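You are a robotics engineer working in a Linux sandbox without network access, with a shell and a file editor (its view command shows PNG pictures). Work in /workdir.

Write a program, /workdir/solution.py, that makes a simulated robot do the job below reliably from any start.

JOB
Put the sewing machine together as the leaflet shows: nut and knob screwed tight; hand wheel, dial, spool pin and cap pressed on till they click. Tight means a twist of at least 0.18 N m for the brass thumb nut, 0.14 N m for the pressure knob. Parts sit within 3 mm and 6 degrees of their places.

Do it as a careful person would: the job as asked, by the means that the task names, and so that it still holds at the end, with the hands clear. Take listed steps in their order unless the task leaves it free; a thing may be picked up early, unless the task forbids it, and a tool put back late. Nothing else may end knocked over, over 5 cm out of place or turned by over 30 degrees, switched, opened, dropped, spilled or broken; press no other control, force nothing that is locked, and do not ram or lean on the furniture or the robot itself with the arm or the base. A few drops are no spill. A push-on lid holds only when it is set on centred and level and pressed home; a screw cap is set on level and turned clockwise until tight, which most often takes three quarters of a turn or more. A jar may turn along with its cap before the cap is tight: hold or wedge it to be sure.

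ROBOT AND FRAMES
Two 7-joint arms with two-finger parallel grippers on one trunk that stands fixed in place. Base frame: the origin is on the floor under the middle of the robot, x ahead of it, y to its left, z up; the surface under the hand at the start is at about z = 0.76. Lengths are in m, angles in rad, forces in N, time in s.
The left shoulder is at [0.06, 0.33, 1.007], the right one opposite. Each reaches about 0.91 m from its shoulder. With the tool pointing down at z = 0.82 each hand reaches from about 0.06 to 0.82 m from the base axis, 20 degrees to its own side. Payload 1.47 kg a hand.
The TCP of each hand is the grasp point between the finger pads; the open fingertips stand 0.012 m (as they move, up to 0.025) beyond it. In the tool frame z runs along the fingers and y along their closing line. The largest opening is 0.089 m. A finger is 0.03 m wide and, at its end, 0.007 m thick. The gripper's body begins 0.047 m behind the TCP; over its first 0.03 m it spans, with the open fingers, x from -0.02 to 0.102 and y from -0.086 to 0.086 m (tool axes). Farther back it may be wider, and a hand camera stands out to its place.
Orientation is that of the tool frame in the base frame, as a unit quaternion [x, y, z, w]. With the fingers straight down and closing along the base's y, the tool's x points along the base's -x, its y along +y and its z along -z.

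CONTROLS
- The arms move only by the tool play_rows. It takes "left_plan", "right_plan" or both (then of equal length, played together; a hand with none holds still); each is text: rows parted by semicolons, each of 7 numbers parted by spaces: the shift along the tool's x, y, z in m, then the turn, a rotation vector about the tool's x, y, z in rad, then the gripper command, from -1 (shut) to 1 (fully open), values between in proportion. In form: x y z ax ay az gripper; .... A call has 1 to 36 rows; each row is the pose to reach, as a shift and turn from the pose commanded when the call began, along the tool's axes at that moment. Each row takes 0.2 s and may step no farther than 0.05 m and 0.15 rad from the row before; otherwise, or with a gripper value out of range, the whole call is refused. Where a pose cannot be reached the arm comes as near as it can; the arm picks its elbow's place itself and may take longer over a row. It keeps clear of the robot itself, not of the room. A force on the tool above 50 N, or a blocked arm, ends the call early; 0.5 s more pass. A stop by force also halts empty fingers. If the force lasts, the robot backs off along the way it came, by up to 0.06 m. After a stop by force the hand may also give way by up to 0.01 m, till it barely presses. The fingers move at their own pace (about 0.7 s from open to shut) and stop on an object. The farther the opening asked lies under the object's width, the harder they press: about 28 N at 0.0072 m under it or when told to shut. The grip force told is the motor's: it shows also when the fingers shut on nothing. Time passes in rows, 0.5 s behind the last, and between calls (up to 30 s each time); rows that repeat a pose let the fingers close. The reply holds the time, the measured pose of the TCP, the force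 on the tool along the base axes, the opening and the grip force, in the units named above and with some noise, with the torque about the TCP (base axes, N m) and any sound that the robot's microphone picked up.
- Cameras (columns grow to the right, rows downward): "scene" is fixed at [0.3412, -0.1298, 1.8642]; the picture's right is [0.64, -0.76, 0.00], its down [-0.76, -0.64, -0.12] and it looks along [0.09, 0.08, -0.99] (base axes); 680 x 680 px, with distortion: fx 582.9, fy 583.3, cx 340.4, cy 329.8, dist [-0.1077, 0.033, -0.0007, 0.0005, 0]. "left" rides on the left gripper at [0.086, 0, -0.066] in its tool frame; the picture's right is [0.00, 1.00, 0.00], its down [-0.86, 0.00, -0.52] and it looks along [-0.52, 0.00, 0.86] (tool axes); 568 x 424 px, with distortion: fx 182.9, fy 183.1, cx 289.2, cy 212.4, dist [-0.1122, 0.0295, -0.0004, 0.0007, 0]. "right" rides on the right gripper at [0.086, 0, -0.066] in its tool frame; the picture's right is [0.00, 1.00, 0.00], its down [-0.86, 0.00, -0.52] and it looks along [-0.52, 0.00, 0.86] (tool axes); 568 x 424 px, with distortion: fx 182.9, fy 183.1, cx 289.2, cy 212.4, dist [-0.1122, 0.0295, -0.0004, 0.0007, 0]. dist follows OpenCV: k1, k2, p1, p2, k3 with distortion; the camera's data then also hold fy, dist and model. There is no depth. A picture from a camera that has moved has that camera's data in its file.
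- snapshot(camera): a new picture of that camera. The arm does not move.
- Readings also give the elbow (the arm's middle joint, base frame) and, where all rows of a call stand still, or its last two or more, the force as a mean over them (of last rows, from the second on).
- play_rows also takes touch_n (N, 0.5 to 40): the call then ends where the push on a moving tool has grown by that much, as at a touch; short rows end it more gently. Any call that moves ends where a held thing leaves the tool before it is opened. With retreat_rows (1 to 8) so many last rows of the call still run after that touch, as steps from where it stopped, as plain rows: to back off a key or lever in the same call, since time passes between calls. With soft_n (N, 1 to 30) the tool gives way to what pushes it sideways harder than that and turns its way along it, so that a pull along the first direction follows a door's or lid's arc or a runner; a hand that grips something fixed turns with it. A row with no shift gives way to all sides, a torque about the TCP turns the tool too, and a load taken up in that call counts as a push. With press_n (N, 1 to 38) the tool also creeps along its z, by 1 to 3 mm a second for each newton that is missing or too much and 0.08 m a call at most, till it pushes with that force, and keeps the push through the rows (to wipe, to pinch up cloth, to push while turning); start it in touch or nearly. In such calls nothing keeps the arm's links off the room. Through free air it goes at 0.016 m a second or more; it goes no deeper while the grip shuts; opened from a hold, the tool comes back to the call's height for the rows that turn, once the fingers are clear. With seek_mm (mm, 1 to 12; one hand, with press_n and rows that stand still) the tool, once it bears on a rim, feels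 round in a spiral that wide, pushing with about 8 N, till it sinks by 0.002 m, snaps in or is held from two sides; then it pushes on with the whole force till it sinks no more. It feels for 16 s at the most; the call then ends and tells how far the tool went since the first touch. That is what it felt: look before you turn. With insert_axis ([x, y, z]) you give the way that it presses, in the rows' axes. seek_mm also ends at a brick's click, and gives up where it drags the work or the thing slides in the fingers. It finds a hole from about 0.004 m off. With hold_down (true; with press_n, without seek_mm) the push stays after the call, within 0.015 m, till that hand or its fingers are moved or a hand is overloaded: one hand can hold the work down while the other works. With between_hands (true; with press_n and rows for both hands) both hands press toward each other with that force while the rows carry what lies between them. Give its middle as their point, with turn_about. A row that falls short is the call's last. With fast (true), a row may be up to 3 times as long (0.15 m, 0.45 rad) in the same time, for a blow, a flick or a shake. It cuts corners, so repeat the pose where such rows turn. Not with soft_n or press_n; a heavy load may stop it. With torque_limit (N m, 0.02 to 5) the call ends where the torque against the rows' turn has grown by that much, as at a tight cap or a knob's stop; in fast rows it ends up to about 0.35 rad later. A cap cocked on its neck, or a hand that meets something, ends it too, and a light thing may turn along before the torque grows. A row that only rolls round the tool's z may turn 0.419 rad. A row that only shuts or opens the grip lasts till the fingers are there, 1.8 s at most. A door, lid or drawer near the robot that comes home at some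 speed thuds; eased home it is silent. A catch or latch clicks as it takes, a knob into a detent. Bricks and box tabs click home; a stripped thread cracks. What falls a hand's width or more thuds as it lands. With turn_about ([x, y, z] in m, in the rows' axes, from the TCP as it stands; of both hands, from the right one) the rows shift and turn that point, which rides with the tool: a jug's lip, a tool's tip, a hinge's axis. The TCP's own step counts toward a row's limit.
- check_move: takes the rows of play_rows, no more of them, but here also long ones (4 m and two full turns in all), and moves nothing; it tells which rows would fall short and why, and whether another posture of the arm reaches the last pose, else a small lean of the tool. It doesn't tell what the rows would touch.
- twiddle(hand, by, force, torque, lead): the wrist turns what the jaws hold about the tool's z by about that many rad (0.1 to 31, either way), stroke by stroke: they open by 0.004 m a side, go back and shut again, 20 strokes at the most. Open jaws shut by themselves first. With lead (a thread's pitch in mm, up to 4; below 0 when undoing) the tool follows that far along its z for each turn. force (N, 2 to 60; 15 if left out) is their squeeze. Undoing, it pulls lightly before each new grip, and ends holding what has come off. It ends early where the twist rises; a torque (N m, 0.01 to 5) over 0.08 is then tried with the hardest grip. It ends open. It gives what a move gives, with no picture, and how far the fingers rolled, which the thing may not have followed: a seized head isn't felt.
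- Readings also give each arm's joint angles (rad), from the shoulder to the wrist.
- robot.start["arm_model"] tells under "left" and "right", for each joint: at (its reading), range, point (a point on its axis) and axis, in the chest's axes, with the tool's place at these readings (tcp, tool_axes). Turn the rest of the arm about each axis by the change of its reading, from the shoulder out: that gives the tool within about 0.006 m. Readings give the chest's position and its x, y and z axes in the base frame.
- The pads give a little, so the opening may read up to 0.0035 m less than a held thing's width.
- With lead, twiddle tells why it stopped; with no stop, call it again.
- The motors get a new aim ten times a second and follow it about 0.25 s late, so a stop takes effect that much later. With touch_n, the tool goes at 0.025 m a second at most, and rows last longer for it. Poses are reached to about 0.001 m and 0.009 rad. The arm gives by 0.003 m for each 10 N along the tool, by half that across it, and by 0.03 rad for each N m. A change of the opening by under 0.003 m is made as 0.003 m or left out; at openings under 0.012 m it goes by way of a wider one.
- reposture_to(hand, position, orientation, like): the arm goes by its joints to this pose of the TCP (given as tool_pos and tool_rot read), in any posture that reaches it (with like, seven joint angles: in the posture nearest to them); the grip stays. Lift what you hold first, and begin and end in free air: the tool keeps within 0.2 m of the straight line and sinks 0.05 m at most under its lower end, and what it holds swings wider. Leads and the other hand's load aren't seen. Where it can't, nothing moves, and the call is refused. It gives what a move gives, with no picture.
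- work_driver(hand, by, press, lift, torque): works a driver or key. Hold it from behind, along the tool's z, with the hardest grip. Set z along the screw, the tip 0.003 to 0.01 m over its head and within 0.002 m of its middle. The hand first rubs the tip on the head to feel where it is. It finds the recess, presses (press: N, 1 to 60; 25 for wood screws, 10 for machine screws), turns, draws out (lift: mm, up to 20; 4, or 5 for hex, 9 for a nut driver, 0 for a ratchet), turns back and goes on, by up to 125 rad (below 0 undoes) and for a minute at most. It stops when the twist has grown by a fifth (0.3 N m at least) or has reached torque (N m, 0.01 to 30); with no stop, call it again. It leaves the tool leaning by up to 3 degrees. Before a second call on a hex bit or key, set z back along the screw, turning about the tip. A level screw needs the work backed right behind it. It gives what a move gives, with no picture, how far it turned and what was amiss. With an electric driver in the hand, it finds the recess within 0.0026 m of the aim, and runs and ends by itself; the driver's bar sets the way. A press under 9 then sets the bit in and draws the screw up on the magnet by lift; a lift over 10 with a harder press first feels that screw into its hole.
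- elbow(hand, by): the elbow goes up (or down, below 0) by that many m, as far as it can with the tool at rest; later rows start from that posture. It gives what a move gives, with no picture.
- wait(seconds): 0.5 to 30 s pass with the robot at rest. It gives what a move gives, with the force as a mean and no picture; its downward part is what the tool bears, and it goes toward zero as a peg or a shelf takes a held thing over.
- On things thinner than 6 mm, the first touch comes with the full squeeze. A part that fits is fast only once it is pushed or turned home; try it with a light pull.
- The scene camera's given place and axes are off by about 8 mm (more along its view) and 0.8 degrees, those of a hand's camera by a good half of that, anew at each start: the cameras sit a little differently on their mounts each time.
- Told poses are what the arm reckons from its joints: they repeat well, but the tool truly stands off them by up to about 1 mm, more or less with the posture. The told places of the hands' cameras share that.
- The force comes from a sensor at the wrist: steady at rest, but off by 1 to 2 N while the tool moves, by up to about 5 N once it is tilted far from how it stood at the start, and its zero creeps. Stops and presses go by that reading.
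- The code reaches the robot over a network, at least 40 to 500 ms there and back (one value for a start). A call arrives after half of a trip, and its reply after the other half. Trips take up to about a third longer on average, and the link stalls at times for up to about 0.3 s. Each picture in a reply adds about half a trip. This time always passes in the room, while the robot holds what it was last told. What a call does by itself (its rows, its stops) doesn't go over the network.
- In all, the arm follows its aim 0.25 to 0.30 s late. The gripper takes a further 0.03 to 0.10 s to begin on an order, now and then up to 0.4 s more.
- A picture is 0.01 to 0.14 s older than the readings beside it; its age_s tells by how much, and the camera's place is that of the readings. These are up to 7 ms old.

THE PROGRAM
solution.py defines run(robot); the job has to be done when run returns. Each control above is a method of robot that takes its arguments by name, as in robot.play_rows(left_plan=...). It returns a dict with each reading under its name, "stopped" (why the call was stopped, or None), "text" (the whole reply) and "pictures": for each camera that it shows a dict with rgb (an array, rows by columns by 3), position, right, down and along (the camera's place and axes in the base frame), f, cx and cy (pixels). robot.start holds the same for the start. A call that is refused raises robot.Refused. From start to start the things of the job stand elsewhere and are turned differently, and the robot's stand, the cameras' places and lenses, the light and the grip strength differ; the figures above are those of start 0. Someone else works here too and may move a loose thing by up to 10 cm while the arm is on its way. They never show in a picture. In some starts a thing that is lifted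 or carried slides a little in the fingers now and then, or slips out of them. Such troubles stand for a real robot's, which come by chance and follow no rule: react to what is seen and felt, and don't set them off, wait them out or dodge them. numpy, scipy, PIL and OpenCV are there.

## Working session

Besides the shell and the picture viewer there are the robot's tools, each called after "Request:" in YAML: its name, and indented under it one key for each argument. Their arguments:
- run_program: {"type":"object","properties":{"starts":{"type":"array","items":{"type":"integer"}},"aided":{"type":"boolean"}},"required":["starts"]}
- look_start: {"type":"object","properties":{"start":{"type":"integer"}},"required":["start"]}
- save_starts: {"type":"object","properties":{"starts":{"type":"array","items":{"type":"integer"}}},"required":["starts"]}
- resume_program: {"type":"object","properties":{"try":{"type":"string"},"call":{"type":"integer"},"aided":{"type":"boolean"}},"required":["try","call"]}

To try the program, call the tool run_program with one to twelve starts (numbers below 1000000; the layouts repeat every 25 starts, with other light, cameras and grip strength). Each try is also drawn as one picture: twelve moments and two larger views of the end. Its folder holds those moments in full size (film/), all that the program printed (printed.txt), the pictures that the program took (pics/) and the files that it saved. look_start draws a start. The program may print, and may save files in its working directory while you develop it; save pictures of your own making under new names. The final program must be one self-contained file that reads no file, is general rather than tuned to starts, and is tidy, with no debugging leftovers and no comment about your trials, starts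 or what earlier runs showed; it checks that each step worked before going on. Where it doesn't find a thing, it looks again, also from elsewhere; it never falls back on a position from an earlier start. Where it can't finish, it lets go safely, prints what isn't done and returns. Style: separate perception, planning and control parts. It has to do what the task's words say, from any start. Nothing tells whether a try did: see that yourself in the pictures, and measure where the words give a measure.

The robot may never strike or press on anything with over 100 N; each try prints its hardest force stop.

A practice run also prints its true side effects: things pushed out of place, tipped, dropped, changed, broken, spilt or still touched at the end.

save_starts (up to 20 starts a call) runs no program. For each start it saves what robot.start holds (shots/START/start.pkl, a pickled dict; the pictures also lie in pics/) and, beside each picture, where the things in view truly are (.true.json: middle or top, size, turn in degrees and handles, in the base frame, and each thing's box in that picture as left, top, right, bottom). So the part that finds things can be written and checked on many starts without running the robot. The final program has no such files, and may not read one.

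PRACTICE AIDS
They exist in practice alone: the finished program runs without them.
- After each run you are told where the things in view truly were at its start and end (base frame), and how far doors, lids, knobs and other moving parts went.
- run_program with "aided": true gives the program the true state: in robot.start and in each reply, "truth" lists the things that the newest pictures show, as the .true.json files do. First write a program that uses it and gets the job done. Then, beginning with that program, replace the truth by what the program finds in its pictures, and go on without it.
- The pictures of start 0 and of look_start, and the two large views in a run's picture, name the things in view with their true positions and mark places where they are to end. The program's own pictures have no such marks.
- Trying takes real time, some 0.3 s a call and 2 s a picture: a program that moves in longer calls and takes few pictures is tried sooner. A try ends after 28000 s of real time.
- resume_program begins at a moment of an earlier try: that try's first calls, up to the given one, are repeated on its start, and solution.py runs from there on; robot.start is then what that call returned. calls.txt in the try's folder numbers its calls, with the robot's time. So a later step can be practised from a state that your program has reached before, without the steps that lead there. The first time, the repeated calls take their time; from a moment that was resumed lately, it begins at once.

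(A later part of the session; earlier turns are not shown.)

```bash
cat /tmp/o0.txt /tmp/o1.txt; top -bn1 | head -12
```

```text
008_start14
4 rack needle plate 0.12 1961.45 [ 6.31  4.84  4.32  2.75 -2.73 -0.86]
4 rack machine arm 0.8 2389.39 [-0.52 -0.11 -0.18 -0.01 -0.08  0.06]
5 rack top cover 0.32 2381.42 [-4.08 -5.36  5.22 -0.6  -0.79  0.34]
5 rack needle bar 0.65 101.62 [ 0.18  0.49  0.46 -0.19 -0.59 -0.02]
5 rack spool pin 0.79 389.01 [ 0.65  0.49 -0.53 -0.31 -1.43 -1.55]
6 rack tension dial 0.73 700.04 [-0.7   0.11 -0.44 -1.09  2.9   0.17]
6 rack hand wheel 0.69 1160.65 [ 0.54  0.2  -0.86 -1.01 -5.71  0.66]
6 rack felt pad 0.72 431.25 [ 0.53 -0.42 -1.35  2.36 -1.2  -1.4 ]
26 stock top cover False [] False
30 stock needle plate False [0.82] err [ 0. -2. -1.] tilt 7 7
32 stock cotton reel False [] False
32 stock brass thumb nut False [0.7] err [-0. -2. -1.] tilt 0 0
32 stock bobbin case False [0.7] err [ 1. -2. -1.] tilt 1 0
33 stock spool cap False [0.76] err [-1. -2. -2.] tilt 29 27
34 stock pressure knob False [] False
43 stock feed dog False [] False
45 stock lower bobbin False [] False
48 stock winder bobbin False [] False
194 stock top cover True [0.63 0.57] err [-69. -60. -26.] tilt 5 0
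223 stock cotton reel True [0.68] err [-1. -2. -1.] tilt 90 92
274 stock pressure knob True [0.63] err [-1. -2. -1.] tilt 0 0
377 stock feed dog True [] False
382 stock lower bobbin True [0.7] err [-2. -1. -2.] tilt 38 38
405 stock winder bobbin True [0.67] err [-1. -1. -1.] tilt 0 0
010_start44
408 rack needle plate 0.77 2306.02 [-0.37  0.43  0.04  0.05 -0.1  -0.06]
409 rack machine arm 0.78 2562.81 [-1.23 -0.23 -0.1   0.01 -0.08 -0.13]
410 rack top cover 0.89 2067.42 [-0.27 -0.04 -0.25 -0.01  0.57 -0.05]
410 rack needle bar 0.63 237.57 [-0.83  0.56 -0.13 -0.13  0.91  2.17]
410 rack spool pin 0.72 406.07 [-0.23  0.35 -0.29  0.81 -1.24  0.07]
411 rack tension dial 0.7 678.36 [ 0.08  0.03 -0.67  1.56  1.7   0.59]
411 rack hand wheel 0.69 1585.83 [-0.21  0.65  0.16 -0.41 -7.36  0.29]
412 rack felt pad 0.76 442.92 [ 0.32  0.14 -0.47  0.87 -2.2  -3.22]
414 stock cotton reel False [] False
415 stock brass thumb nut False [0.71] err [-2.  1. -0.] tilt 0 0
417 stock bobbin case False [] False
419 stock spool cap False [] False
421 stock pressure knob False [] False
431 stock feed dog False [] False
432 stock lower bobbin False [0.77] err [-2.  1. -1.] tilt 0 0
434 stock winder bobbin False [0.75] err [-1.  1. -1.] tilt 0 0
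475 stock cotton reel True [0.65] err [-3.  1.  0.] tilt 0 0
522 stock bobbin case True [0.63] err [-2.  1. -0.] tilt 0 0
528 stock spool cap True [0.79] err [-1.  1. -0.] tilt 39 38
577 stock pressure knob True [0.67] err [-1.  1. -1.] tilt 90 88
009_start26
4 rack needle plate 0.16 1897.35 [-2.49 -2.05  5.38  1.38  1.09  0.18]
5 rack machine arm 0.85 3216.45 [-0.73 -0.37 -0.19 -0.01 -0.3  -0.19]
5 rack top cover 0.87 2075.09 [-0.22 -0.05  0.09 -0.04  0.45 -0.09]
6 rack needle bar 0.63 306.73 [-0.07  0.78 -0.16  0.8   1.05 -1.44]
6 rack spool pin 0.76 372.37 [-0.43  0.04 -0.64 -0.5  -0.67  5.66]
6 rack tension dial 0.72 617.06 [-0.08  0.05 -0.01  1.4   1.53  0.19]
7 rack hand wheel 0.67 1580.6 [-0.48  0.2  -0.3   0.42  1.71 -0.42]
7 rack felt pad 0.77 502.27 [-0.75 -0.01 -0.65 -0.21 -1.49 -8.15]
10 stock needle plate False [0.76] err [-1. -1.  0.] tilt 6 5
11 stock cotton reel False [0.72] err [-2. -2.  0.] tilt 0 4
11 stock brass thumb nut False [0.75] err [-2. -1. -0.] tilt 0 0
12 stock bobbin case False [0.8] err [-0. -0. -0.] tilt 0 0
13 stock spool cap False [0.74] err [-1. -1. -1.] tilt 0 0
15 stock pressure knob False [] False
18 stock feed dog False [0.72] err [-1. -1. -1.] tilt 0 0
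19 stock lower bobbin False [0.76] err [-1. -0. -1.] tilt 0 0
21 stock winder bobbin False [] False
64 stock pressure knob True [0.65] err [-1. -2. -2.] tilt 23 23
90 stock winder bobbin True [0.57] err [-1. -1. -1.] tilt 90 88
010_start45
93 rack needle plate 0.71 2029.86 [-0.15  0.19  0.12  0.9   0.58  0.19]
94 rack machine arm 0.85 947.42 [ 0.79 -0.64 -0.97  0.   -0.71 -0.24]
94 rack top cover 0.9 2346.37 [-0.38 -0.   -0.25  0.14  0.71 -0.07]
95 rack needle bar 0.64 314.39 [ 0.13 -0.28  0.03 -0.26 -0.26  2.  ]
95 rack spool pin 0.83 378.34 [-0.46 -0.36 -1.22 -0.1  -0.34 -4.23]
96 rack tension dial 0.71 809.68 [-0.38  0.07 -0.24 -2.26  1.91  0.74]
96 rack hand wheel 0.7 1628.46 [ 0.08 -0.2  -0.88  0.21 -1.7  -0.27]
97 rack felt pad 0.81 606.84 [-0.17 -0.3  -1.13 -0.24 -1.02 -7.71]
99 stock cotton reel False [] False
99 stock brass thumb nut False [0.73] err [-1.  1. -1.] tilt 16 14
100 stock bobbin case False [0.72] err [ 0.  1. -0.] tilt 0 0
100 stock spool cap False [0.8] err [-0.  1. -1.] tilt 0 0
103 stock pressure knob False [] False
113 stock feed dog False [] False
114 stock lower bobbin False [0.77] err [ 0.  1. -1.] tilt 0 0
115 stock winder bobbin False [0.7] err [-0.  1. -1.] tilt 0 0
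117 stock cotton reel True [0.71] err [-0.  1.  1.] tilt 90 91
164 stock pressure knob True [0.63] err [-0.  1. -1.] tilt 0 0
336 stock feed dog True [0.62] err [-0.  1. -1.] tilt 0 0
top - 20:43:04 up  1:32,  0 users,  load average: 1.01, 1.27, 1.18
Tasks: 81 total, 2 running, 79 sleep, 0 d-sleep, 0 stopped, 0 zombie
%Cpu(s): 51.2 us,  0.0 sy,  0.0 ni, 46.3 id,  0.0 wa,  0.0 hi,  2.4 si,  0.0 st 
MiB Mem :   3984.7 total,   3334.3 free,    609.8 used,    261.4 buff/cache     
MiB Swap:      0.0 total,      0.0 free,      0.0 used.   3374.9 avail Mem 

  PID USER      PR  NI    VIRT    RES    SHR S  %CPU  %MEM     TIME+ COMMAND
 2766 agent     20   0  733904 353008  50872 R  98.9   8.7   9:42.02 python3.13
    1 root      10 -10   66200  13584  10072 S   0.0   0.3   0:21.70 process_a+
    2 root      20   0       0      0      0 S   0.0   0.0   0:00.00 kthreadd
    3 root      20   0       0      0      0 S   0.0   0.0   0:00.00 pool_work+
    4 root       0 -20       0      0      0 I   0.0   0.0   0:00.00 kworker/R+
```

```bash
kill -- -$(cat /tmp/bash_jobs.1000/034cbdc88af9/pid) 2>/dev/null; ps aux | grep python | head; cd /workdir; ls; ls dev; wc -l dev/*.py; cat dev/build.sh
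```

```text
agent     2766 99.3  0.0      0     0 ?        Zl   20:33  10:13 [python3.13] <defunct>
agent     2908  0.0  0.0   4320  2652 ?        S    20:43   0:00 grep python
__pycache__
dev
pics
runs
shots
solution.py
start0
build.sh
cal006_left.npy
cal006_right.npy
cfg.json
e1.py
e2.py
e3.py
fake.py
lib.py
m1.py
m2.py
m3.py
meas.py
ortho.py
p0_head.py
p1_kit.py
p2_fit.py
p3_plan.py
p4_ctrl.py
p5_job.py
poses.pkl
q_collect.py
q_dev.py
vw.py
xlib.py
    18 dev/e1.py
    60 dev/e2.py
    30 dev/e3.py
    23 dev/fake.py
    25 dev/lib.py
    22 dev/m1.py
    22 dev/m2.py
    36 dev/m3.py
    73 dev/meas.py
    24 dev/ortho.py
   357 dev/p0_head.py
   307 dev/p1_kit.py
   508 dev/p2_fit.py
   396 dev/p3_plan.py
   138 dev/p4_ctrl.py
   348 dev/p5_job.py
    39 dev/q_collect.py
    53 dev/q_dev.py
    29 dev/vw.py
   104 dev/xlib.py
  2612 total
#!/bin/bash
cd /workdir/dev; cat p[0-9]*.py "$@" > ../solution.py; python -m py_compile ../solution.py && wc -l ../solution.py
```

```bash
cd /workdir; cat dev/p0_head.py dev/p1_kit.py
```

```text
"""Assembles the toy sewing machine of the leaflet with two arms.

Layout of this file:
  1. geometry    frames, and the shapes of the parts, the kit's board and the hand
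  2. perception  fits those shapes to the edges and colours in the pictures
  3. planning    kinematics, clearance, and the choice of hand, grasp and path
  4. control     guarded moves, gripping and feeling parts into place
  5. the job     the leaflet's steps in their order, each checked before the next

Lengths are in metres, except in the shape tables, which are in millimetres.
"""
import copy
import functools
import math

import cv2
import numpy as np
from scipy import linalg, ndimage
from scipy.spatial.transform import Rotation

MM = 0.001
DEG = math.pi / 180
X, Y, Z = np.eye(3)
HANDS = ("left", "right")


# =============================================================================
# 1. Geometry
# =============================================================================

def unit(v):
    v = np.asarray(v, float)
    return v / (np.linalg.norm(v, axis=-1, keepdims=True) + 1e-12)


def turn(vector):
    """Rotation matrix of a rotation vector."""
    return cv2.Rodrigues(np.asarray(vector, float))[0]


def turn_vector(matrix):
    return Rotation.from_matrix(matrix).as_rotvec()


def turn_between(a, b):
    """The shortest rotation that takes direction a to direction b."""
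    a, b = unit(a), unit(b)
    axis = np.cross(a, b)
    if np.linalg.norm(axis) < 1e-6:
        axis = np.cross(a, Y if abs(a[1]) < 0.9 else X)
    return turn(unit(axis) * angle_between(a, b))


def angle_between(a, b):
    return math.acos(np.clip(unit(a) @ unit(b), -1, 1))


def frame(position=(0, 0, 0), axes=None):
    pose = np.eye(4)
    pose[:3, 3] = position
    if axes is not None:
        pose[:3, :3] = axes
    return pose


def frame_mm(position, axis=Z):
    return frame(np.asarray(position, float) * MM, turn_between(Z, axis))


def inverse(pose):
    return frame(-pose[:3, :3].T @ pose[:3, 3], pose[:3, :3].T)


def carry(pose, points):
    return points @ pose[:3, :3].T + pose[:3, 3]


def shifted(pose, shift):
    return frame(pose[:3, 3] + shift, pose[:3, :3])


def nudged(pose, step):
    """The pose after a shift and a turn about its own origin, both along the outer axes."""
    return frame(pose[:3, 3] + step[:3], turn(step[3:]) @ pose[:3, :3])


def difference(pose, origin):
    """The step that nudges origin onto pose."""
    return np.r_[pose[:3, 3] - origin[:3, 3], turn_vector(pose[:3, :3] @ origin[:3, :3].T)]


def nearest_rotation(matrix):
    left, _, right = np.linalg.svd(matrix)
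    return left @ right


def between(a, b, share):
    return nudged(a, share * difference(b, a))


def grid(*ranges):
    return np.stack(np.meshgrid(*ranges, indexing="ij"), -1).reshape(-1, len(ranges))


def heading(angle):
    return np.array([math.cos(angle), math.sin(angle), 0.0])


class Solids:
    """A set of boxes and cylinders (round about their own z), for sight lines and clearance."""

    def __init__(self, poses=(), halves=(), rounds=()):
        self.poses = np.reshape(poses, (-1, 4, 4))
        self.halves = np.reshape(halves, (-1, 3))
        self.rounds = np.array(rounds, bool)

    def __add__(self, other):
        return Solids(np.r_[self.poses, other.poses], np.r_[self.halves, other.halves],
                      np.r_[self.rounds, other.rounds])

    def at(self, pose):
        return Solids(pose @ self.poses, self.halves, self.rounds)

    def subset(self, keep):
        return Solids(self.poses[keep], self.halves[keep], self.rounds[keep])

    def local(self, points):
        return (points[None] - self.poses[:, None, :3, 3]) @ self.poses[:, :3, :3]

    def distances(self, points):
        """Signed distance from each solid (rows) to each point (columns)."""
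        p = np.abs(self.local(points))
        p[self.rounds, :, 0] = np.hypot(p[self.rounds, :, 0], p[self.rounds, :, 1])
        p[self.rounds, :, 1] = -1.0
        p -= self.halves[:, None]
        inside = np.minimum(np.maximum(np.maximum(p[..., 0], p[..., 1]), p[..., 2]), 0)
        np.maximum(p, 0, out=p)
        return np.sqrt(np.einsum("kni,kni->kn", p, p)) + inside

    def clearance(self, points):
        return self.distances(points).min(0, initial=1.0)

    def near(self, point, radius):
        return self.subset(self.distances(point[None])[:, 0] < radius)

    def heights(self, points):
        """The top of the highest upright solid at each of the places."""
        over = (np.abs(self.local(points)[..., :2]) <= self.halves[:, None, :2]).all(-1)
        return np.where(over, (self.poses[:, 2, 3] + self.halves[:, 2])[:, None], 0).max(0, initial=0)

    def hide(self, points, eye):
        """Which of the points can't be seen from the eye."""
        if not len(self.poses) or not len(points):
            return np.zeros(len(points), bool)
        start = self.local(points)
        ray = self.local(eye[None]) - start + 1e-12
        half = self.halves[:, None] - 0.3 * MM
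        a, b = (-half - start) / ray, (half - start) / ray
        enter, leave = np.minimum(a, b).max(-1), np.maximum(a, b).min(-1)
        o, d = start[self.rounds, :, :2], ray[self.rounds, :, :2]
        dd, od = (d * d).sum(-1), (o * d).sum(-1)
        square = od * od - dd * ((o * o).sum(-1) - half[self.rounds, :, 0] ** 2)
        root = np.sign(square) * np.sqrt(np.abs(square))
        enter[self.rounds] = np.maximum(enter[self.rounds], (-od - root) / dd)
        leave[self.rounds] = np.minimum(leave[self.rounds], (-od + root) / dd)
        return ((enter < leave) & (leave > 0) & (enter < 1)).any(0)


class Shape:
    """A rigid thing in its own frame: edge samples, coloured skin samples and solids.

    An edge sample has a point, a tangent, the normals of the two faces that meet there, the
    radius to which it is rounded, a side (+1 or -1 on the outline of a rod, else 0), a length
    and a weight.  A skin sample has a point, a normal and an area.  The building methods take
    millimetres.
    """

    def __init__(self, spacing=2.0):
        self.spacing = spacing
        self.edges = np.zeros((0, 16))
        self.skin = np.zeros((0, 7))
        self.paints = np.zeros(0, object)
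        self.solids = Solids()

    def _edge(self, at, points, tangent, n1, n2, length, bevel=0.0, side=0, weight=1.0):
        rows = np.zeros((len(points), 16))
        rows[:, :3] = carry(at, points * MM)
        for column, direction in ((3, tangent), (6, n1), (9, n2)):
            rows[:, column:column + 3] = unit(direction) @ at[:3, :3].T
        rows[:, 12:] = bevel * MM, side, length / len(points) * MM, weight
        self.edges = np.r_[self.edges, rows]

    def _skin(self, at, points, normal, paint, area):
        if paint:
            normals = np.broadcast_to(unit(normal) @ at[:3, :3].T, points.shape)
            areas = np.full(len(points), area * MM ** 2 / len(points))
            self.skin = np.r_[self.skin, np.c_[carry(at, points * MM), normals, areas]]
            self.paints = np.r_[self.paints, [paint] * len(points)]

    def _sheet(self, a, b, normal, paint, spacing=None):
        """Skin over the flat rectangle with those opposite corners."""
        points = grid(*(self._between(p, q, spacing or 2 * self.spacing) for p, q in zip(a, b)))
        self._skin(np.eye(4), points, normal, paint, np.prod(np.sort(np.abs(np.subtract(b, a)))[1:]))

    def _between(self, a, b, spacing=None):
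        a, b = np.asarray(a, float), np.asarray(b, float)
        count = max(1, round(np.linalg.norm(b - a) / (spacing or self.spacing) + 0.013))
        return a + np.multiply.outer((np.arange(count) + 0.5) / count, b - a)

    def _around(self, radius, start=0.0, end=2 * math.pi, spacing=None):
        spacing = min(spacing or self.spacing, 0.5 * radius + 0.1) / (radius + 0.1)
        angles = self._between(start, end, spacing)
        return np.c_[np.cos(angles), np.sin(angles), 0 * angles]

    def line(self, a, b, n1=Z, n2=None, bevel=0.0, weight=1.0):
        along = np.subtract(b, a)
        self._edge(np.eye(4), self._between(a, b), along, n1, n1 if n2 is None else n2,
                   np.linalg.norm(along), bevel, weight=weight)
        return self

    def circle(self, centre, radius, axis=Z, n1=(0, 1), n2=(0, 1), bevel=0.0, weight=1.0,
               arc=(0.0, 2 * math.pi)):
        """A round edge; its faces' normals are given as (outward, along the axis)."""
        out = self._around(radius, *arc)
        self._edge(frame_mm(centre, axis), out * radius, np.cross(Z, out),
                   n1[0] * out + n1[1] * Z, n2[0] * out + n2[1] * Z,
                   radius * (arc[1] - arc[0]), bevel, weight=weight)
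        return self

    def rectangle(self, x, y, z, weight=1.0):
        """The outline of a level patch that faces up."""
        corners = [(x[0], y[0], z), (x[1], y[0], z), (x[1], y[1], z), (x[0], y[1], z)]
        for a, b in zip(corners, corners[1:] + corners[:1]):
            self.line(a, b, weight=weight)
        return self

    def spot(self, centre, radius, axis=Z, paint="hole", weight=1.0):
        """The mouth of a hole, or a round mark."""
        points = self._around(0.4 * radius, spacing=3.0) * 0.4 * radius
        self._skin(frame_mm(centre, axis), points, Z, paint, math.pi * radius ** 2)
        return self.circle(centre, radius, axis, weight=weight)

    def box(self, x, y, z, shrink=0.0):
        low, high = np.array([x, y, z], float).T * MM
        half = (high - low) / 2 - shrink * MM
        self.solids += Solids(frame((low + high) / 2), half, [False])
        return self

    def cylinder(self, centre, radius, z, axis=Z):
        pose = frame_mm(centre, axis) @ frame_mm((0, 0, (z[0] + z[1]) / 2))
        self.solids += Solids(pose, np.array([radius, radius, (z[1] - z[0]) / 2]) * MM, [True])
        return self

    def lathe(self, profile, centre=(0, 0, 0), axis=Z):
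        """A round body.  The profile runs up its outside, in rows of (radius, height, weight of
        the edge there, paint of the face that follows)."""
        at = frame_mm(centre, axis)
        knots = np.array([row[:2] for row in profile], float)
        normals = unit(np.diff(knots, axis=0)[:, ::-1] * [1, -1])
        for i, (radius, height, weight, paint) in enumerate(profile):
            if weight:
                self.circle(carry(at, Z * height * MM) / MM, radius, axis, normals[max(i - 1, 0)],
                            normals[min(i, len(normals) - 1)], weight=weight)
            if i == len(normals):
                break
            (next_radius, next_height), normal = knots[i + 1], normals[i]
            if normal[0] > 0.99:
                self.cylinder(centre, min(radius, next_radius), (height, next_height), axis)
                if next_height - height >= 2.5:
                    for side in (-1, 1):
                        self._edge(at, self._between(Z * height, Z * next_height), Z, X, X,
                                   next_height - height, (radius + next_radius) / 2, side)
            rings = self._between(knots[i], knots[i + 1], 2 * self.spacing)
            band = np.linalg.norm(knots[i + 1] - knots[i]) / len(rings)
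            for r, z in rings:
                out = self._around(r, spacing=2 * self.spacing)
                self._skin(at, out * r + Z * z, normal[0] * out + normal[1] * Z, paint, 2 * math.pi * r * band)
        return self

    def block(self, x, y, z, paint=None, corner=0.0, bevel=0.0, weights=(1.0, 1.0, 1.0),
              solid=True):
        """A block with upright corners rounded by corner and level edges rounded by bevel.
        The weights are those of its bottom, upright and top edges."""
        centres = [(x[1] - corner, y[1] - corner), (x[0] + corner, y[1] - corner),
                   (x[0] + corner, y[0] + corner), (x[1] - corner, y[0] + corner)]
        for i, centre in enumerate(centres):
            before, out = heading(i * math.pi / 2), heading((i + 1) * math.pi / 2)
            a, b = np.r_[centre, 0] + corner * out, np.r_[centres[(i + 1) % 4], 0] + corner * out
            for height, up, weight in ((z[0], -1, weights[0]), (z[1], 1, weights[2])):
                if weight:
                    self.line(a + Z * height, b + Z * height, out, up * Z, bevel, weight)
                    if corner > 2.5:
                        self.circle((*centre, height), corner, Z, (1, 0), (0, up), bevel, weight,
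                                    (i * math.pi / 2, (i + 1) * math.pi / 2))
            if weights[1]:
                tip = a + corner * before
                self.line(tip + Z * (z[0] + bevel), tip + Z * (z[1] - bevel), before, out, corner,
                          weights[1])
            self._sheet(a + Z * (z[0] + bevel), b + Z * (z[1] - bevel), out, paint)
        inset = 0.3 * corner + bevel
        for height, up in ((z[0], -Z), (z[1], Z)):
            self._sheet((x[0] + inset, y[0] + inset, height), (x[1] - inset, y[1] - inset, height), up, paint)
        return self.box(x, y, z, 0.3 * bevel) if solid and corner <= bevel else (
            self._rounded_solid(x, y, z, corner, bevel) if solid else self)

    def _rounded_solid(self, x, y, z, corner, bevel):
        cut = 0.6 * corner
        self.box((x[0] + cut, x[1] - cut), y, z, 0.3 * bevel)
        return self.box(x, (y[0] + cut, y[1] - cut), z, 0.3 * bevel)

    def patch(self, x, y, z, paint, spacing=None):
        """Repaints a level patch, seen from above; with no paint, it just wipes it."""
        sx, sy, up = self.skin[:, [0, 1, 5]].T
        keep = ~((sx > x[0] * MM) & (sx < x[1] * MM) & (sy > y[0] * MM) & (sy < y[1] * MM) & (up > 0.9))
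        self.skin, self.paints = self.skin[keep], self.paints[keep]
        self._sheet((x[0], y[0], z), (x[1], y[1], z), Z, paint, spacing)
        return self

    def joined(self, other, pose):
        """This shape and another, which has that pose in its frame, as one."""
        both = Shape(self.spacing)
        edges, skin = other.edges.copy(), other.skin.copy()
        for rows, directions in ((edges, (3, 6, 9)), (skin, (3,))):
            rows[:, :3] = carry(pose, rows[:, :3])
            for column in directions:
                rows[:, column:column + 3] = rows[:, column:column + 3] @ pose[:3, :3].T
        both.edges, both.skin = np.r_[self.edges, edges], np.r_[self.skin, skin]
        both.paints, both.solids = np.r_[self.paints, other.paints], self.solids + other.solids.at(pose)
        return both

    def hull(self):
        """Points spread over the whole surface."""
        return np.r_[self.edges[self.edges[:, 13] == 0, :3], self.skin[:, :3]]

    def outline(self, eye):
        """Edge points as seen from the eye, and their weights (zero where they face away)."""
        point, tangent, n1, n2 = (self.edges[:, i:i + 3] for i in (0, 3, 6, 9))
        bevel, side, _, weight = self.edges[:, 12:].T
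        mitre = (n1 + n2) / (1 + dot(n1, n2))[:, None]
        core = point - (bevel * (side == 0))[:, None] * mitre
        sight = eye - core
< truncated lines 342-370 >
...215, 700), (-900, 900), (-60, -9)).box((-170, 170), (-340, 340), (-30, 0))
    s.patch((-160, 160), (-330, 330), 0, "wood", 40).patch((-80, 170), (-150, 150), 0, None)
    for side in (-1, 1):
        s.box(sorted((165 * side, 170 * side)), (-340, 340), (-9, 3))
        s.box((-170, 170), sorted((335 * side, 340 * side)), (-9, 3))
        s.box((-142, -108), (45 * side - 3, 45 * side + 7), (0, 8))
        s.box((96 + 30 * side, 104 + 30 * side), (174, 216), (0, 8))
    s.box((-144, -126), (186, 214), (0, 4)).box((80, 142), (-236, -213), (0, 10))
    s.box((98, 122), (268, 292), (0, 112)).box((98, 122), (-297, -273), (0, 12.6))
    return s.box((103, 163), (29, 49), (0, 76)).cylinder((-125, -200, 0), 8, (0, 8))


def bed_shape():
    s = Shape(3.0).block((-65.1, 65.1), (-135.2, 135.2), (10, 40), "cream", 14.6, 0, (0, 0, 1), False)
    well = (54.9, 115.1)
    s.box((-65, 65), (-127, well[0]), (0, 40)).box((-57, 57), (-135, 0), (0, 40))
    s.box((-60, 60), (well[1], 135), (0, 40)).box((-48, 32), well, (0, 18.4))
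    s.box((-65, -54.5), (0, 125), (0, 40)).box((38.5, 65), (0, 125), (0, 40))
    s.box((-56, -48), well, (0, 36)).box((32, 40), well, (0, 36))
    s.patch((-57, 41), (52, 118), 40, None).patch((-46, 30), (57, 113), 18.4, "hole")
    s.rectangle((-54.5, 38.5), well, 40).rectangle((-48, 32), well, 18.4, 0.3)
    for x in (-48, 32):
        s.line((x, well[0], 36), (x, well[1], 36), weight=0.5)
    s.circle((-26, 85, 23), 19.15).circle((-26, 85, 23), 16.55).cylinder((-26, 85, 0), 19.15, (18, 23))
    for y in (77, 93):
        s.cylinder((14, y, 0), 2.1, (18, 26))
    s.box((-15, 39), (-114, -56), (40, 49.7))
    s.rectangle((-15, 39), (-114, -56), 49.7, 0.3).rectangle((-12, 36), (-111, -59), 49.7, 0.3)
    return s.lathe([(3.95, 52, 0, None), (3.95, 179.5, 1, None), (0, 179.5, 0, None)], (12, -85, 0))


def case_shape():
    return Shape(1.5).lathe([(0, 0, 0, "black"), (14.6, 0, 0.5, None), (15.9, 1.4, 0.5, "black"),
                             (15.9, 9, 1, "black"), (11.05, 9, 1, "black"), (11.05, 2, 0.3, "black"),
                             (0, 2, 0, None)])


def dog_shape():
    s = Shape(1.5).block((-10, 10), (-13.9, 13.9), (0, 12.9), "brass", 1.5, 0.5)
    for y in (-13, 0, 13):
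        s.patch((-9.5, 9.5), (y - 1.8, y + 1.8), 15, None)
        s.block((-9, 9), (y - 1.1, y + 1.1), (12.9, 15), "steel", weights=(0, 0, 0.3))
    for y in (-8, 8):
        s.patch((-3.3, 3.3), (y - 3.3, y + 3.3), 12.9, None)
    for y, (z, up) in ((y, end) for y in (-8, 8) for end in ((12.9, Z), (0, -Z))):
        s.spot((0, y, z), 2.76, up)
    return s


def bobbin_shape():
    s = Shape(1.5).lathe([(3.4, 0, 0, "steel"), (10.1, 0, 1, None), (10.1, 0.8, 0, None),
                          (9.3, 0.8, 0, "pink"), (9.3, 11.2, 0, None), (10.1, 11.2, 0, None),
                          (10.1, 12, 1, "steel"), (3.4, 12, 0, None)])
    return s.spot((0, 0, 12), 2.95).spot((0, 0, 0), 2.95, -Z)


def plate_shape():
    s = Shape(3.0).block((-45.8, 45.8), (-29.3, 29.3), (0, 4.2), "steel", 0.5, 0.5)
    s.block((-35, 5), (-22, -14), (4.2, 16.8), "steel", 1, 1, (0.5, 1, 1))
    for y in (-12.5, 0, 12.5):
        s.patch((11, 33), (y - 2, y + 2), 4.2, None).rectangle((12, 32.3), (y - 1.44, y + 1.44), 4.2)
    return s.spot((6, 0, 4.2), 2.0)


def arm_shape():
    s = Shape(3.0).block((-22.2, 22.2), (-24, 156), (76.4, 115.5), "teal", 4.8, 4.8, (0, 0, 1))
    for side in (-1, 1):
        s.line((22.2 * side, 36, 76.4), (22.2 * side, 148.4, 76.4), side * X, -Z, 1.5)
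    s.block((-22.2, 22.2), (-24, 24), (0, 112), "teal", 4.8, 0, (0.3, 1, 0))
    s.block((-28.6, 28.6), (148.4, 192.3), (43, 120.6), "teal", 6.6, 6.6)
    s.patch((-11, 11), (15, 113), 115.5, None)
    s.rectangle((-9.9, 9.9), (16.6, 111.6), 115.5).rectangle((-3.1, 3.1), (16.6, 111.6), 115.5)
    s.spot((0, 0, 115.5), 4.63).spot((-14.3, 170.3, 120.6), 3.75).circle((-14.3, 170.3, 120.6), 5.95)
    s.spot((-22.2, 104.8, 94.5), 3.42, -X).spot((0, -24, 90), 4.4, -Y)
    s.lathe([(2.7, 120.6, 0, None), (2.7, 131.6, 1, None), (0, 131.6, 0, None)], (15.6, 170.2, 0))
    s.lathe([(2.6, 115.5, 0, None), (2.6, 121.3, 0, None), (1, 123.3, 1, None)], (0, 128.1, 0))
    return s.box((-20, 20), (158, 182), (2, 43))


def cover_shape():
    s = Shape(3.0).block((-19.1, 19.1), (-22.1, 142.1), (0, 10), "cream", 8.3)
    s.patch((-8, 8), (90, 106), 10, None)
    for y, radius in ((0, 4.6), (52, 3.17), (128, 3.5)):
        s.patch((-radius, radius), (y - radius, y + radius), 10, None).spot((0, y, 10), radius)
    s.spot((0, 0, 0), 4.6, -Z).spot((0, 128, 0), 3.5, -Z)
    return s.lathe([(6.9, 10, 0, None), (6.9, 12.9, 1, "steel"), (2.48, 12.9, 0, "steel"),
                    (2.48, 25.2, 0, None), (1.2, 27.2, 1, None), (0, 27.2, 0, None)], (0, 98, 0))


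def knob_shape():
    return Shape(1.5).lathe([(0, 0, 0, "black"), (11.8, 0, 0.5, None), (12.5, 0.7, 0.5, "black"),
                             (12.5, 12.5, 1, "black"), (10.9, 16.3, 1, "black"), (0, 16.3, 0, None)])


def nut_shape():
    s = Shape(1.5).lathe([(4.6, 0, 0, "brass"), (9, 0, 0.5, "brass"), (9, 4.6, 0, "brass"),
                          (13.5, 4.6, 1, "brass"), (13.5, 13.35, 0, None), (12.85, 14, 1, "brass"),
                          (4.6, 14, 0, None)])
    return s.spot((0, 0, 14), 4.1).spot((0, 0, 0), 4.1, -Z)


def bar_shape():
    return Shape(1.5).lathe([(0, -108, 0, None), (0.8, -108, 0, None), (0.8, -85, 0, None),
                             (3, -85, 0, "steel"), (3, 0, 0, None), (7, 0, 1, "steel"),
                             (7, 15, 1, None), (5, 17, 1, "steel"), (0, 17, 0, None)])


def pin_shape():
    return Shape(1.5).lathe([(0, -9, 0, None), (1.5, -9, 0.5, None), (2.8, -7, 0, "steel"),
                             (2.8, 0, 0, None), (8, 0, 1, None), (8, 3.5, 1, "steel"),
                             (3.05, 3.5, 0, "steel"), (3.05, 46, 0, None), (2.1, 48, 0, "steel"),
                             (2.1, 55, 0, None), (1, 56.5, 1, None), (0, 56.5, 0, None)])


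def dial_shape():
    return Shape(1.5).lathe([(0, -10.5, 0, None), (1.5, -10.5, 1, None), (3, -8.5, 0, "steel"),
                             (3, 0, 0, "red"), (13.9, 0, 1, "red"), (13.9, 17.3, 0, None),
                             (12.9, 19.3, 1, "red"), (0, 19.3, 0, None)])


def wheel_shape():
    s = Shape(2.0).lathe([(0, -13, 0, None), (2, -13, 1, None), (3.7, -11, 0, "steel"),
                          (3.7, 0, 0, "cream"), (32.9, 0, 1, "cream"), (36, 3, 1, "steel"),
                          (36, 15.1, 1, "cream"), (32.9, 18.1, 1, "cream"), (0, 18.1, 0, None)])
    return s.circle((0, 0, 18.1), 27.8, weight=0.5)


def felt_shape():
    s = Shape(1.5).lathe([(4.2, 0, 0, "green"), (13.9, 0, 1, "green"), (13.9, 4, 1, "green"),
                          (4.2, 4, 0, None)])
    return s.spot((0, 0, 4), 3.6, paint=None).spot((0, 0, 0), 3.6, -Z, None)


def reel_shape():
    s = Shape(1.5).lathe([(5, 0, 0, "pink"), (10.5, 0, 0, None), (12.4, 0, 1, None), (12.4, 2, 0, "pink"),
                          (12.4, 38, 0, None), (12.4, 40, 1, None), (10.5, 40, 0, "pink"), (5, 40, 0, None)])
    for z, up in ((40, Z), (0, -Z)):
        s.spot((0, 0, z), 3.5, up).circle((0, 0, z), 11, up, weight=0.5)
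    return s


def cap_shape():
    s = Shape(1.5).lathe([(3, 0, 0, "white"), (12.05, 0, 1, "white"), (12.05, 8.6, 1, "white"),
                          (10.1, 12, 1, "white"), (0, 12, 0, None)])
    return s.spot((0, 0, 0), 2.4, -Z)


class Grip:
    """Two facing patches by which a part can be held.  In the grip's frame the fingers close
    along y, and the patches span x by z."""

    def __init__(self, width, z, x=(0, 0), y=0.0, spin=0.0):
        self.width = width * MM
        self.frame = frame((0, y * MM, 0), turn(Z * spin))
        spans = [np.linspace(a, b, min(max(round(2 * (b - a)), 1), 40)) for a, b in (x, z)]
        self.patch = grid(spans[0], [0], spans[1]) * MM


class Part:
    """A piece of the machine: how it looks and is held, where it comes and where it belongs.

    spins: in how many turns about its z it is the same; flips: either end may be up.
    rack: its pose in the kit as packed, if it has one; seat: its pose on its carrier.
    depth: how far it slides to go home; clicks: it is pressed on; twist: what makes it tight.
    """

    def __init__(self, name, shape, grips, carrier, seat, depth, rack=None, spins=24, flips=False,
                 clicks=False, twist=0.0, balance=None):
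        self.name, self.shape, self.grips = name, shape, grips
        self.carrier, self.seat, self.depth, self.rack = carrier, seat, depth * MM, rack
        self.clicks, self.twist, self.flips, self.round = clicks, twist, flips, spins > 2
        self.hull = shape.hull()
        self.middle = (self.hull.min(0) + self.hull.max(0)) / 2
        self.radius = np.linalg.norm(self.hull - self.middle, axis=1).max()
        self.balance = self.middle if balance is None else np.array(balance) * MM
        self.spins = np.array([frame(axes=turn(Z * 2 * math.pi * i / spins)) for i in range(spins)])
        self.flip = frame(2 * self.middle[2] * Z, turn(Y * math.pi))
        self.pose = None
        self.fitted = False


def kit_parts():
    """The parts in the order of the leaflet."""
    by_x = math.pi / 2
    bobbin, bobbin_grips = bobbin_shape(), [Grip(20.2, (0, 12))]
    return [
        Part("bobbin case", case_shape(), [Grip(31.8, (1.5, 9))], "bed", frame_mm((-26, 85, 18.4)), 5),
        Part("feed dog", dog_shape(), [Grip(27.8, (1, 12.5), (-8, 8)), Grip(20, (1, 12.5), (-12, 12), 0, by_x)],
             "bed", frame_mm((14, 85, 18.4)), 8, spins=2),
        Part("lower bobbin", bobbin, bobbin_grips, "bed", frame_mm((-26, 85, 20.4)), 7, flips=True),
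        Part("needle plate", plate_shape(), [Grip(8, (5, 16), (-34, 4), -18)], "bed",
             frame_mm((-8, 85, 36)), 4, frame_mm((100, 195, 8)), spins=1),
        Part("machine arm", arm_shape(), [Grip(44.4, (82, 111), (30, 140), 0, by_x)], "bed",
             frame_mm((12, -85, 40)), 139.5, frame_mm((133, -85, 0)), spins=1, balance=(0, 79, 80)),
        Part("top cover", cover_shape(), [Grip(38.2, (0, 10), (-10, 130), 0, by_x)], "machine arm",
             frame_mm((0, 0, 115.5)), 24, frame_mm((-125, -58, 8)), spins=1),
        Part("pressure knob", knob_shape(), [Grip(25, (1, 12.5))], "machine arm",
             frame_mm((15.6, 170.2, 120.6)), 11, twist=0.14),
        Part("brass thumb nut", nut_shape(), [Grip(27, (4.6, 13.3))], "top cover",
             frame_mm((0, 0, 10)), 14, twist=0.18),
        Part("needle bar", bar_shape(), [Grip(14, (0, 15))], "machine arm",
             frame_mm((-14.3, 170.3, 120.6)), 108, frame_mm((110, 280, 112.3)), balance=(0, 0, 0)),
        Part("spool pin", pin_shape(), [Grip(6.1, (5, 45))], "top cover", frame_mm((0, 52, 10)), 9,
             frame_mm((110, -285, 13)), clicks=True),
        Part("tension dial", dial_shape(), [Grip(27.8, (0, 17))], "machine arm",
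             frame_mm((-22.2, 104.8, 94.5), -X), 10.5, frame_mm((-125.3, 200, 14), -X), clicks=True),
        Part("hand wheel", wheel_shape(), [Grip(72, (3, 15))], "machine arm",
             frame_mm((0, -24, 90), -Y), 13, frame_mm((111, -215.4, 36.3), -Y), clicks=True),
        Part("winder bobbin", bobbin, bobbin_grips, "top cover", frame_mm((0, 98, 12.9)), 14.3, flips=True),
        Part("felt pad", felt_shape(), [Grip(27.8, (0, 4))], "spool pin", frame_mm((0, 0, 3.5)), 53,
             frame_mm((-125, -200, 8)), flips=True),
        Part("cotton reel", reel_shape(), [Grip(24.8, (2, 38))], "spool pin", frame_mm((0, 0, 7.5)), 49,
             flips=True),
        Part("spool cap", cap_shape(), [Grip(24.1, (0, 8.6))], "spool pin", frame_mm((0, 0, 47.5)), 9,
             clicks=True),
    ]


LENS = frame((0.0863, 0, -0.0666), turn(-Y * math.asin(0.517)) @ turn(Z * math.pi / 2))
FULL_OPENING = 0.089


def finger_reach(width):
    """How far the fingertips stand beyond the TCP; they swing forward as they shut."""
    return math.sqrt(0.055 ** 2 - (width / 2 - 0.0089) ** 2) - 0.0299


@functools.lru_cache(maxsize=None)
def gripper_boxes(width):
    """The hand at an opening in whole millimetres: boxes in the tool frame, each with the
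    margin that is to be kept round it."""
    tip, inner = finger_reach(width * MM) / MM, width / 2
    boxes = []
    for side in (-1, 1):
        for x, y, z, margin in ((15, (0, 7), (-13, 0), 0), (15, (0, 12), (-42, -13), 0),
                                (14, (0, 20), (-58, -42), 1.5), (8, (10, 34), (-70, -50), 3),
                                (8, (25, 50 - 0.2 * inner), (-88, -60), 3)):
            boxes.append(((-x, x), sorted((side * (inner + y[0]), side * (inner + y[1]))),
                          (tip + z[0], tip + z[1]), margin))
    return boxes + [((-22, 37), (-52, 52), (-80, -47), 4), ((-35, 38), (-50, 50), (-200, -80), 5),
                    ((-57, -30), (-18, 18), (-122, -80), 5), ((38, 80), (-8, 8), (-128, -88), 5),
                    ((74, 116), (-16, 16), (-100, -65), 5)]


@functools.lru_cache(maxsize=None)
def gripper_points(width):
    """Points over the hand's surface, with their margins."""
    points, margins = [], []
    for *spans, margin in gripper_boxes(width):
        ranges = [np.linspace(a, b, math.ceil((b - a) / (5 + 1.5 * margin)) + 1) for a, b in spans]
        block = grid(*ranges)
        points.append(block[((block == block.min(0)) | (block == block.max(0))).any(1)])
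        margins.append(np.full(len(points[-1]), margin))
    return np.concatenate(points) * MM, np.concatenate(margins) * MM


@functools.lru_cache(maxsize=None)
def gripper_solids(width):
    """What of a hand stands in its own camera's way."""
    shape = Shape()
    for x, y, z, _ in gripper_boxes(width)[:-2]:
        shape.box(x, y, z, -0.9)
    return shape.solids


class World:
    """What is known of the kit and its parts."""

    def __init__(self):
        self.board, self.bed = board_shape(), bed_shape()
        self.parts = {part.name: part for part in kit_parts()}
        self.kit = None
        self.robot = Solids()

    def solids(self, *left_out):
        solids = self.robot + self.board.solids.at(self.kit)
        if "bed" not in left_out:
            solids += self.bed.solids.at(self.kit)
        for part in self.parts.values():
            if part.pose is not None and part.name not in left_out:
                solids += part.shape.solids.at(part.pose)
        return solids

    def floor(self, points):
        """The height of what a loose part would lie on at these places."""
        solids = (self.board.solids + self.bed.solids).at(self.kit)
        low = solids.poses[:, 2, 3] + solids.halves[:, 2] < self.kit[2, 3] + BED_HEIGHT + MM
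        return np.maximum(solids.subset(low).heights(points), self.kit[2, 3] - BOARD_THICKNESS)

    def pose(self, name):
        return self.kit if name == "bed" else self.parts[name].pose

    def goal(self, part):
        carrier = self.pose(part.carrier)
        return None if carrier is None else carrier @ part.seat
```

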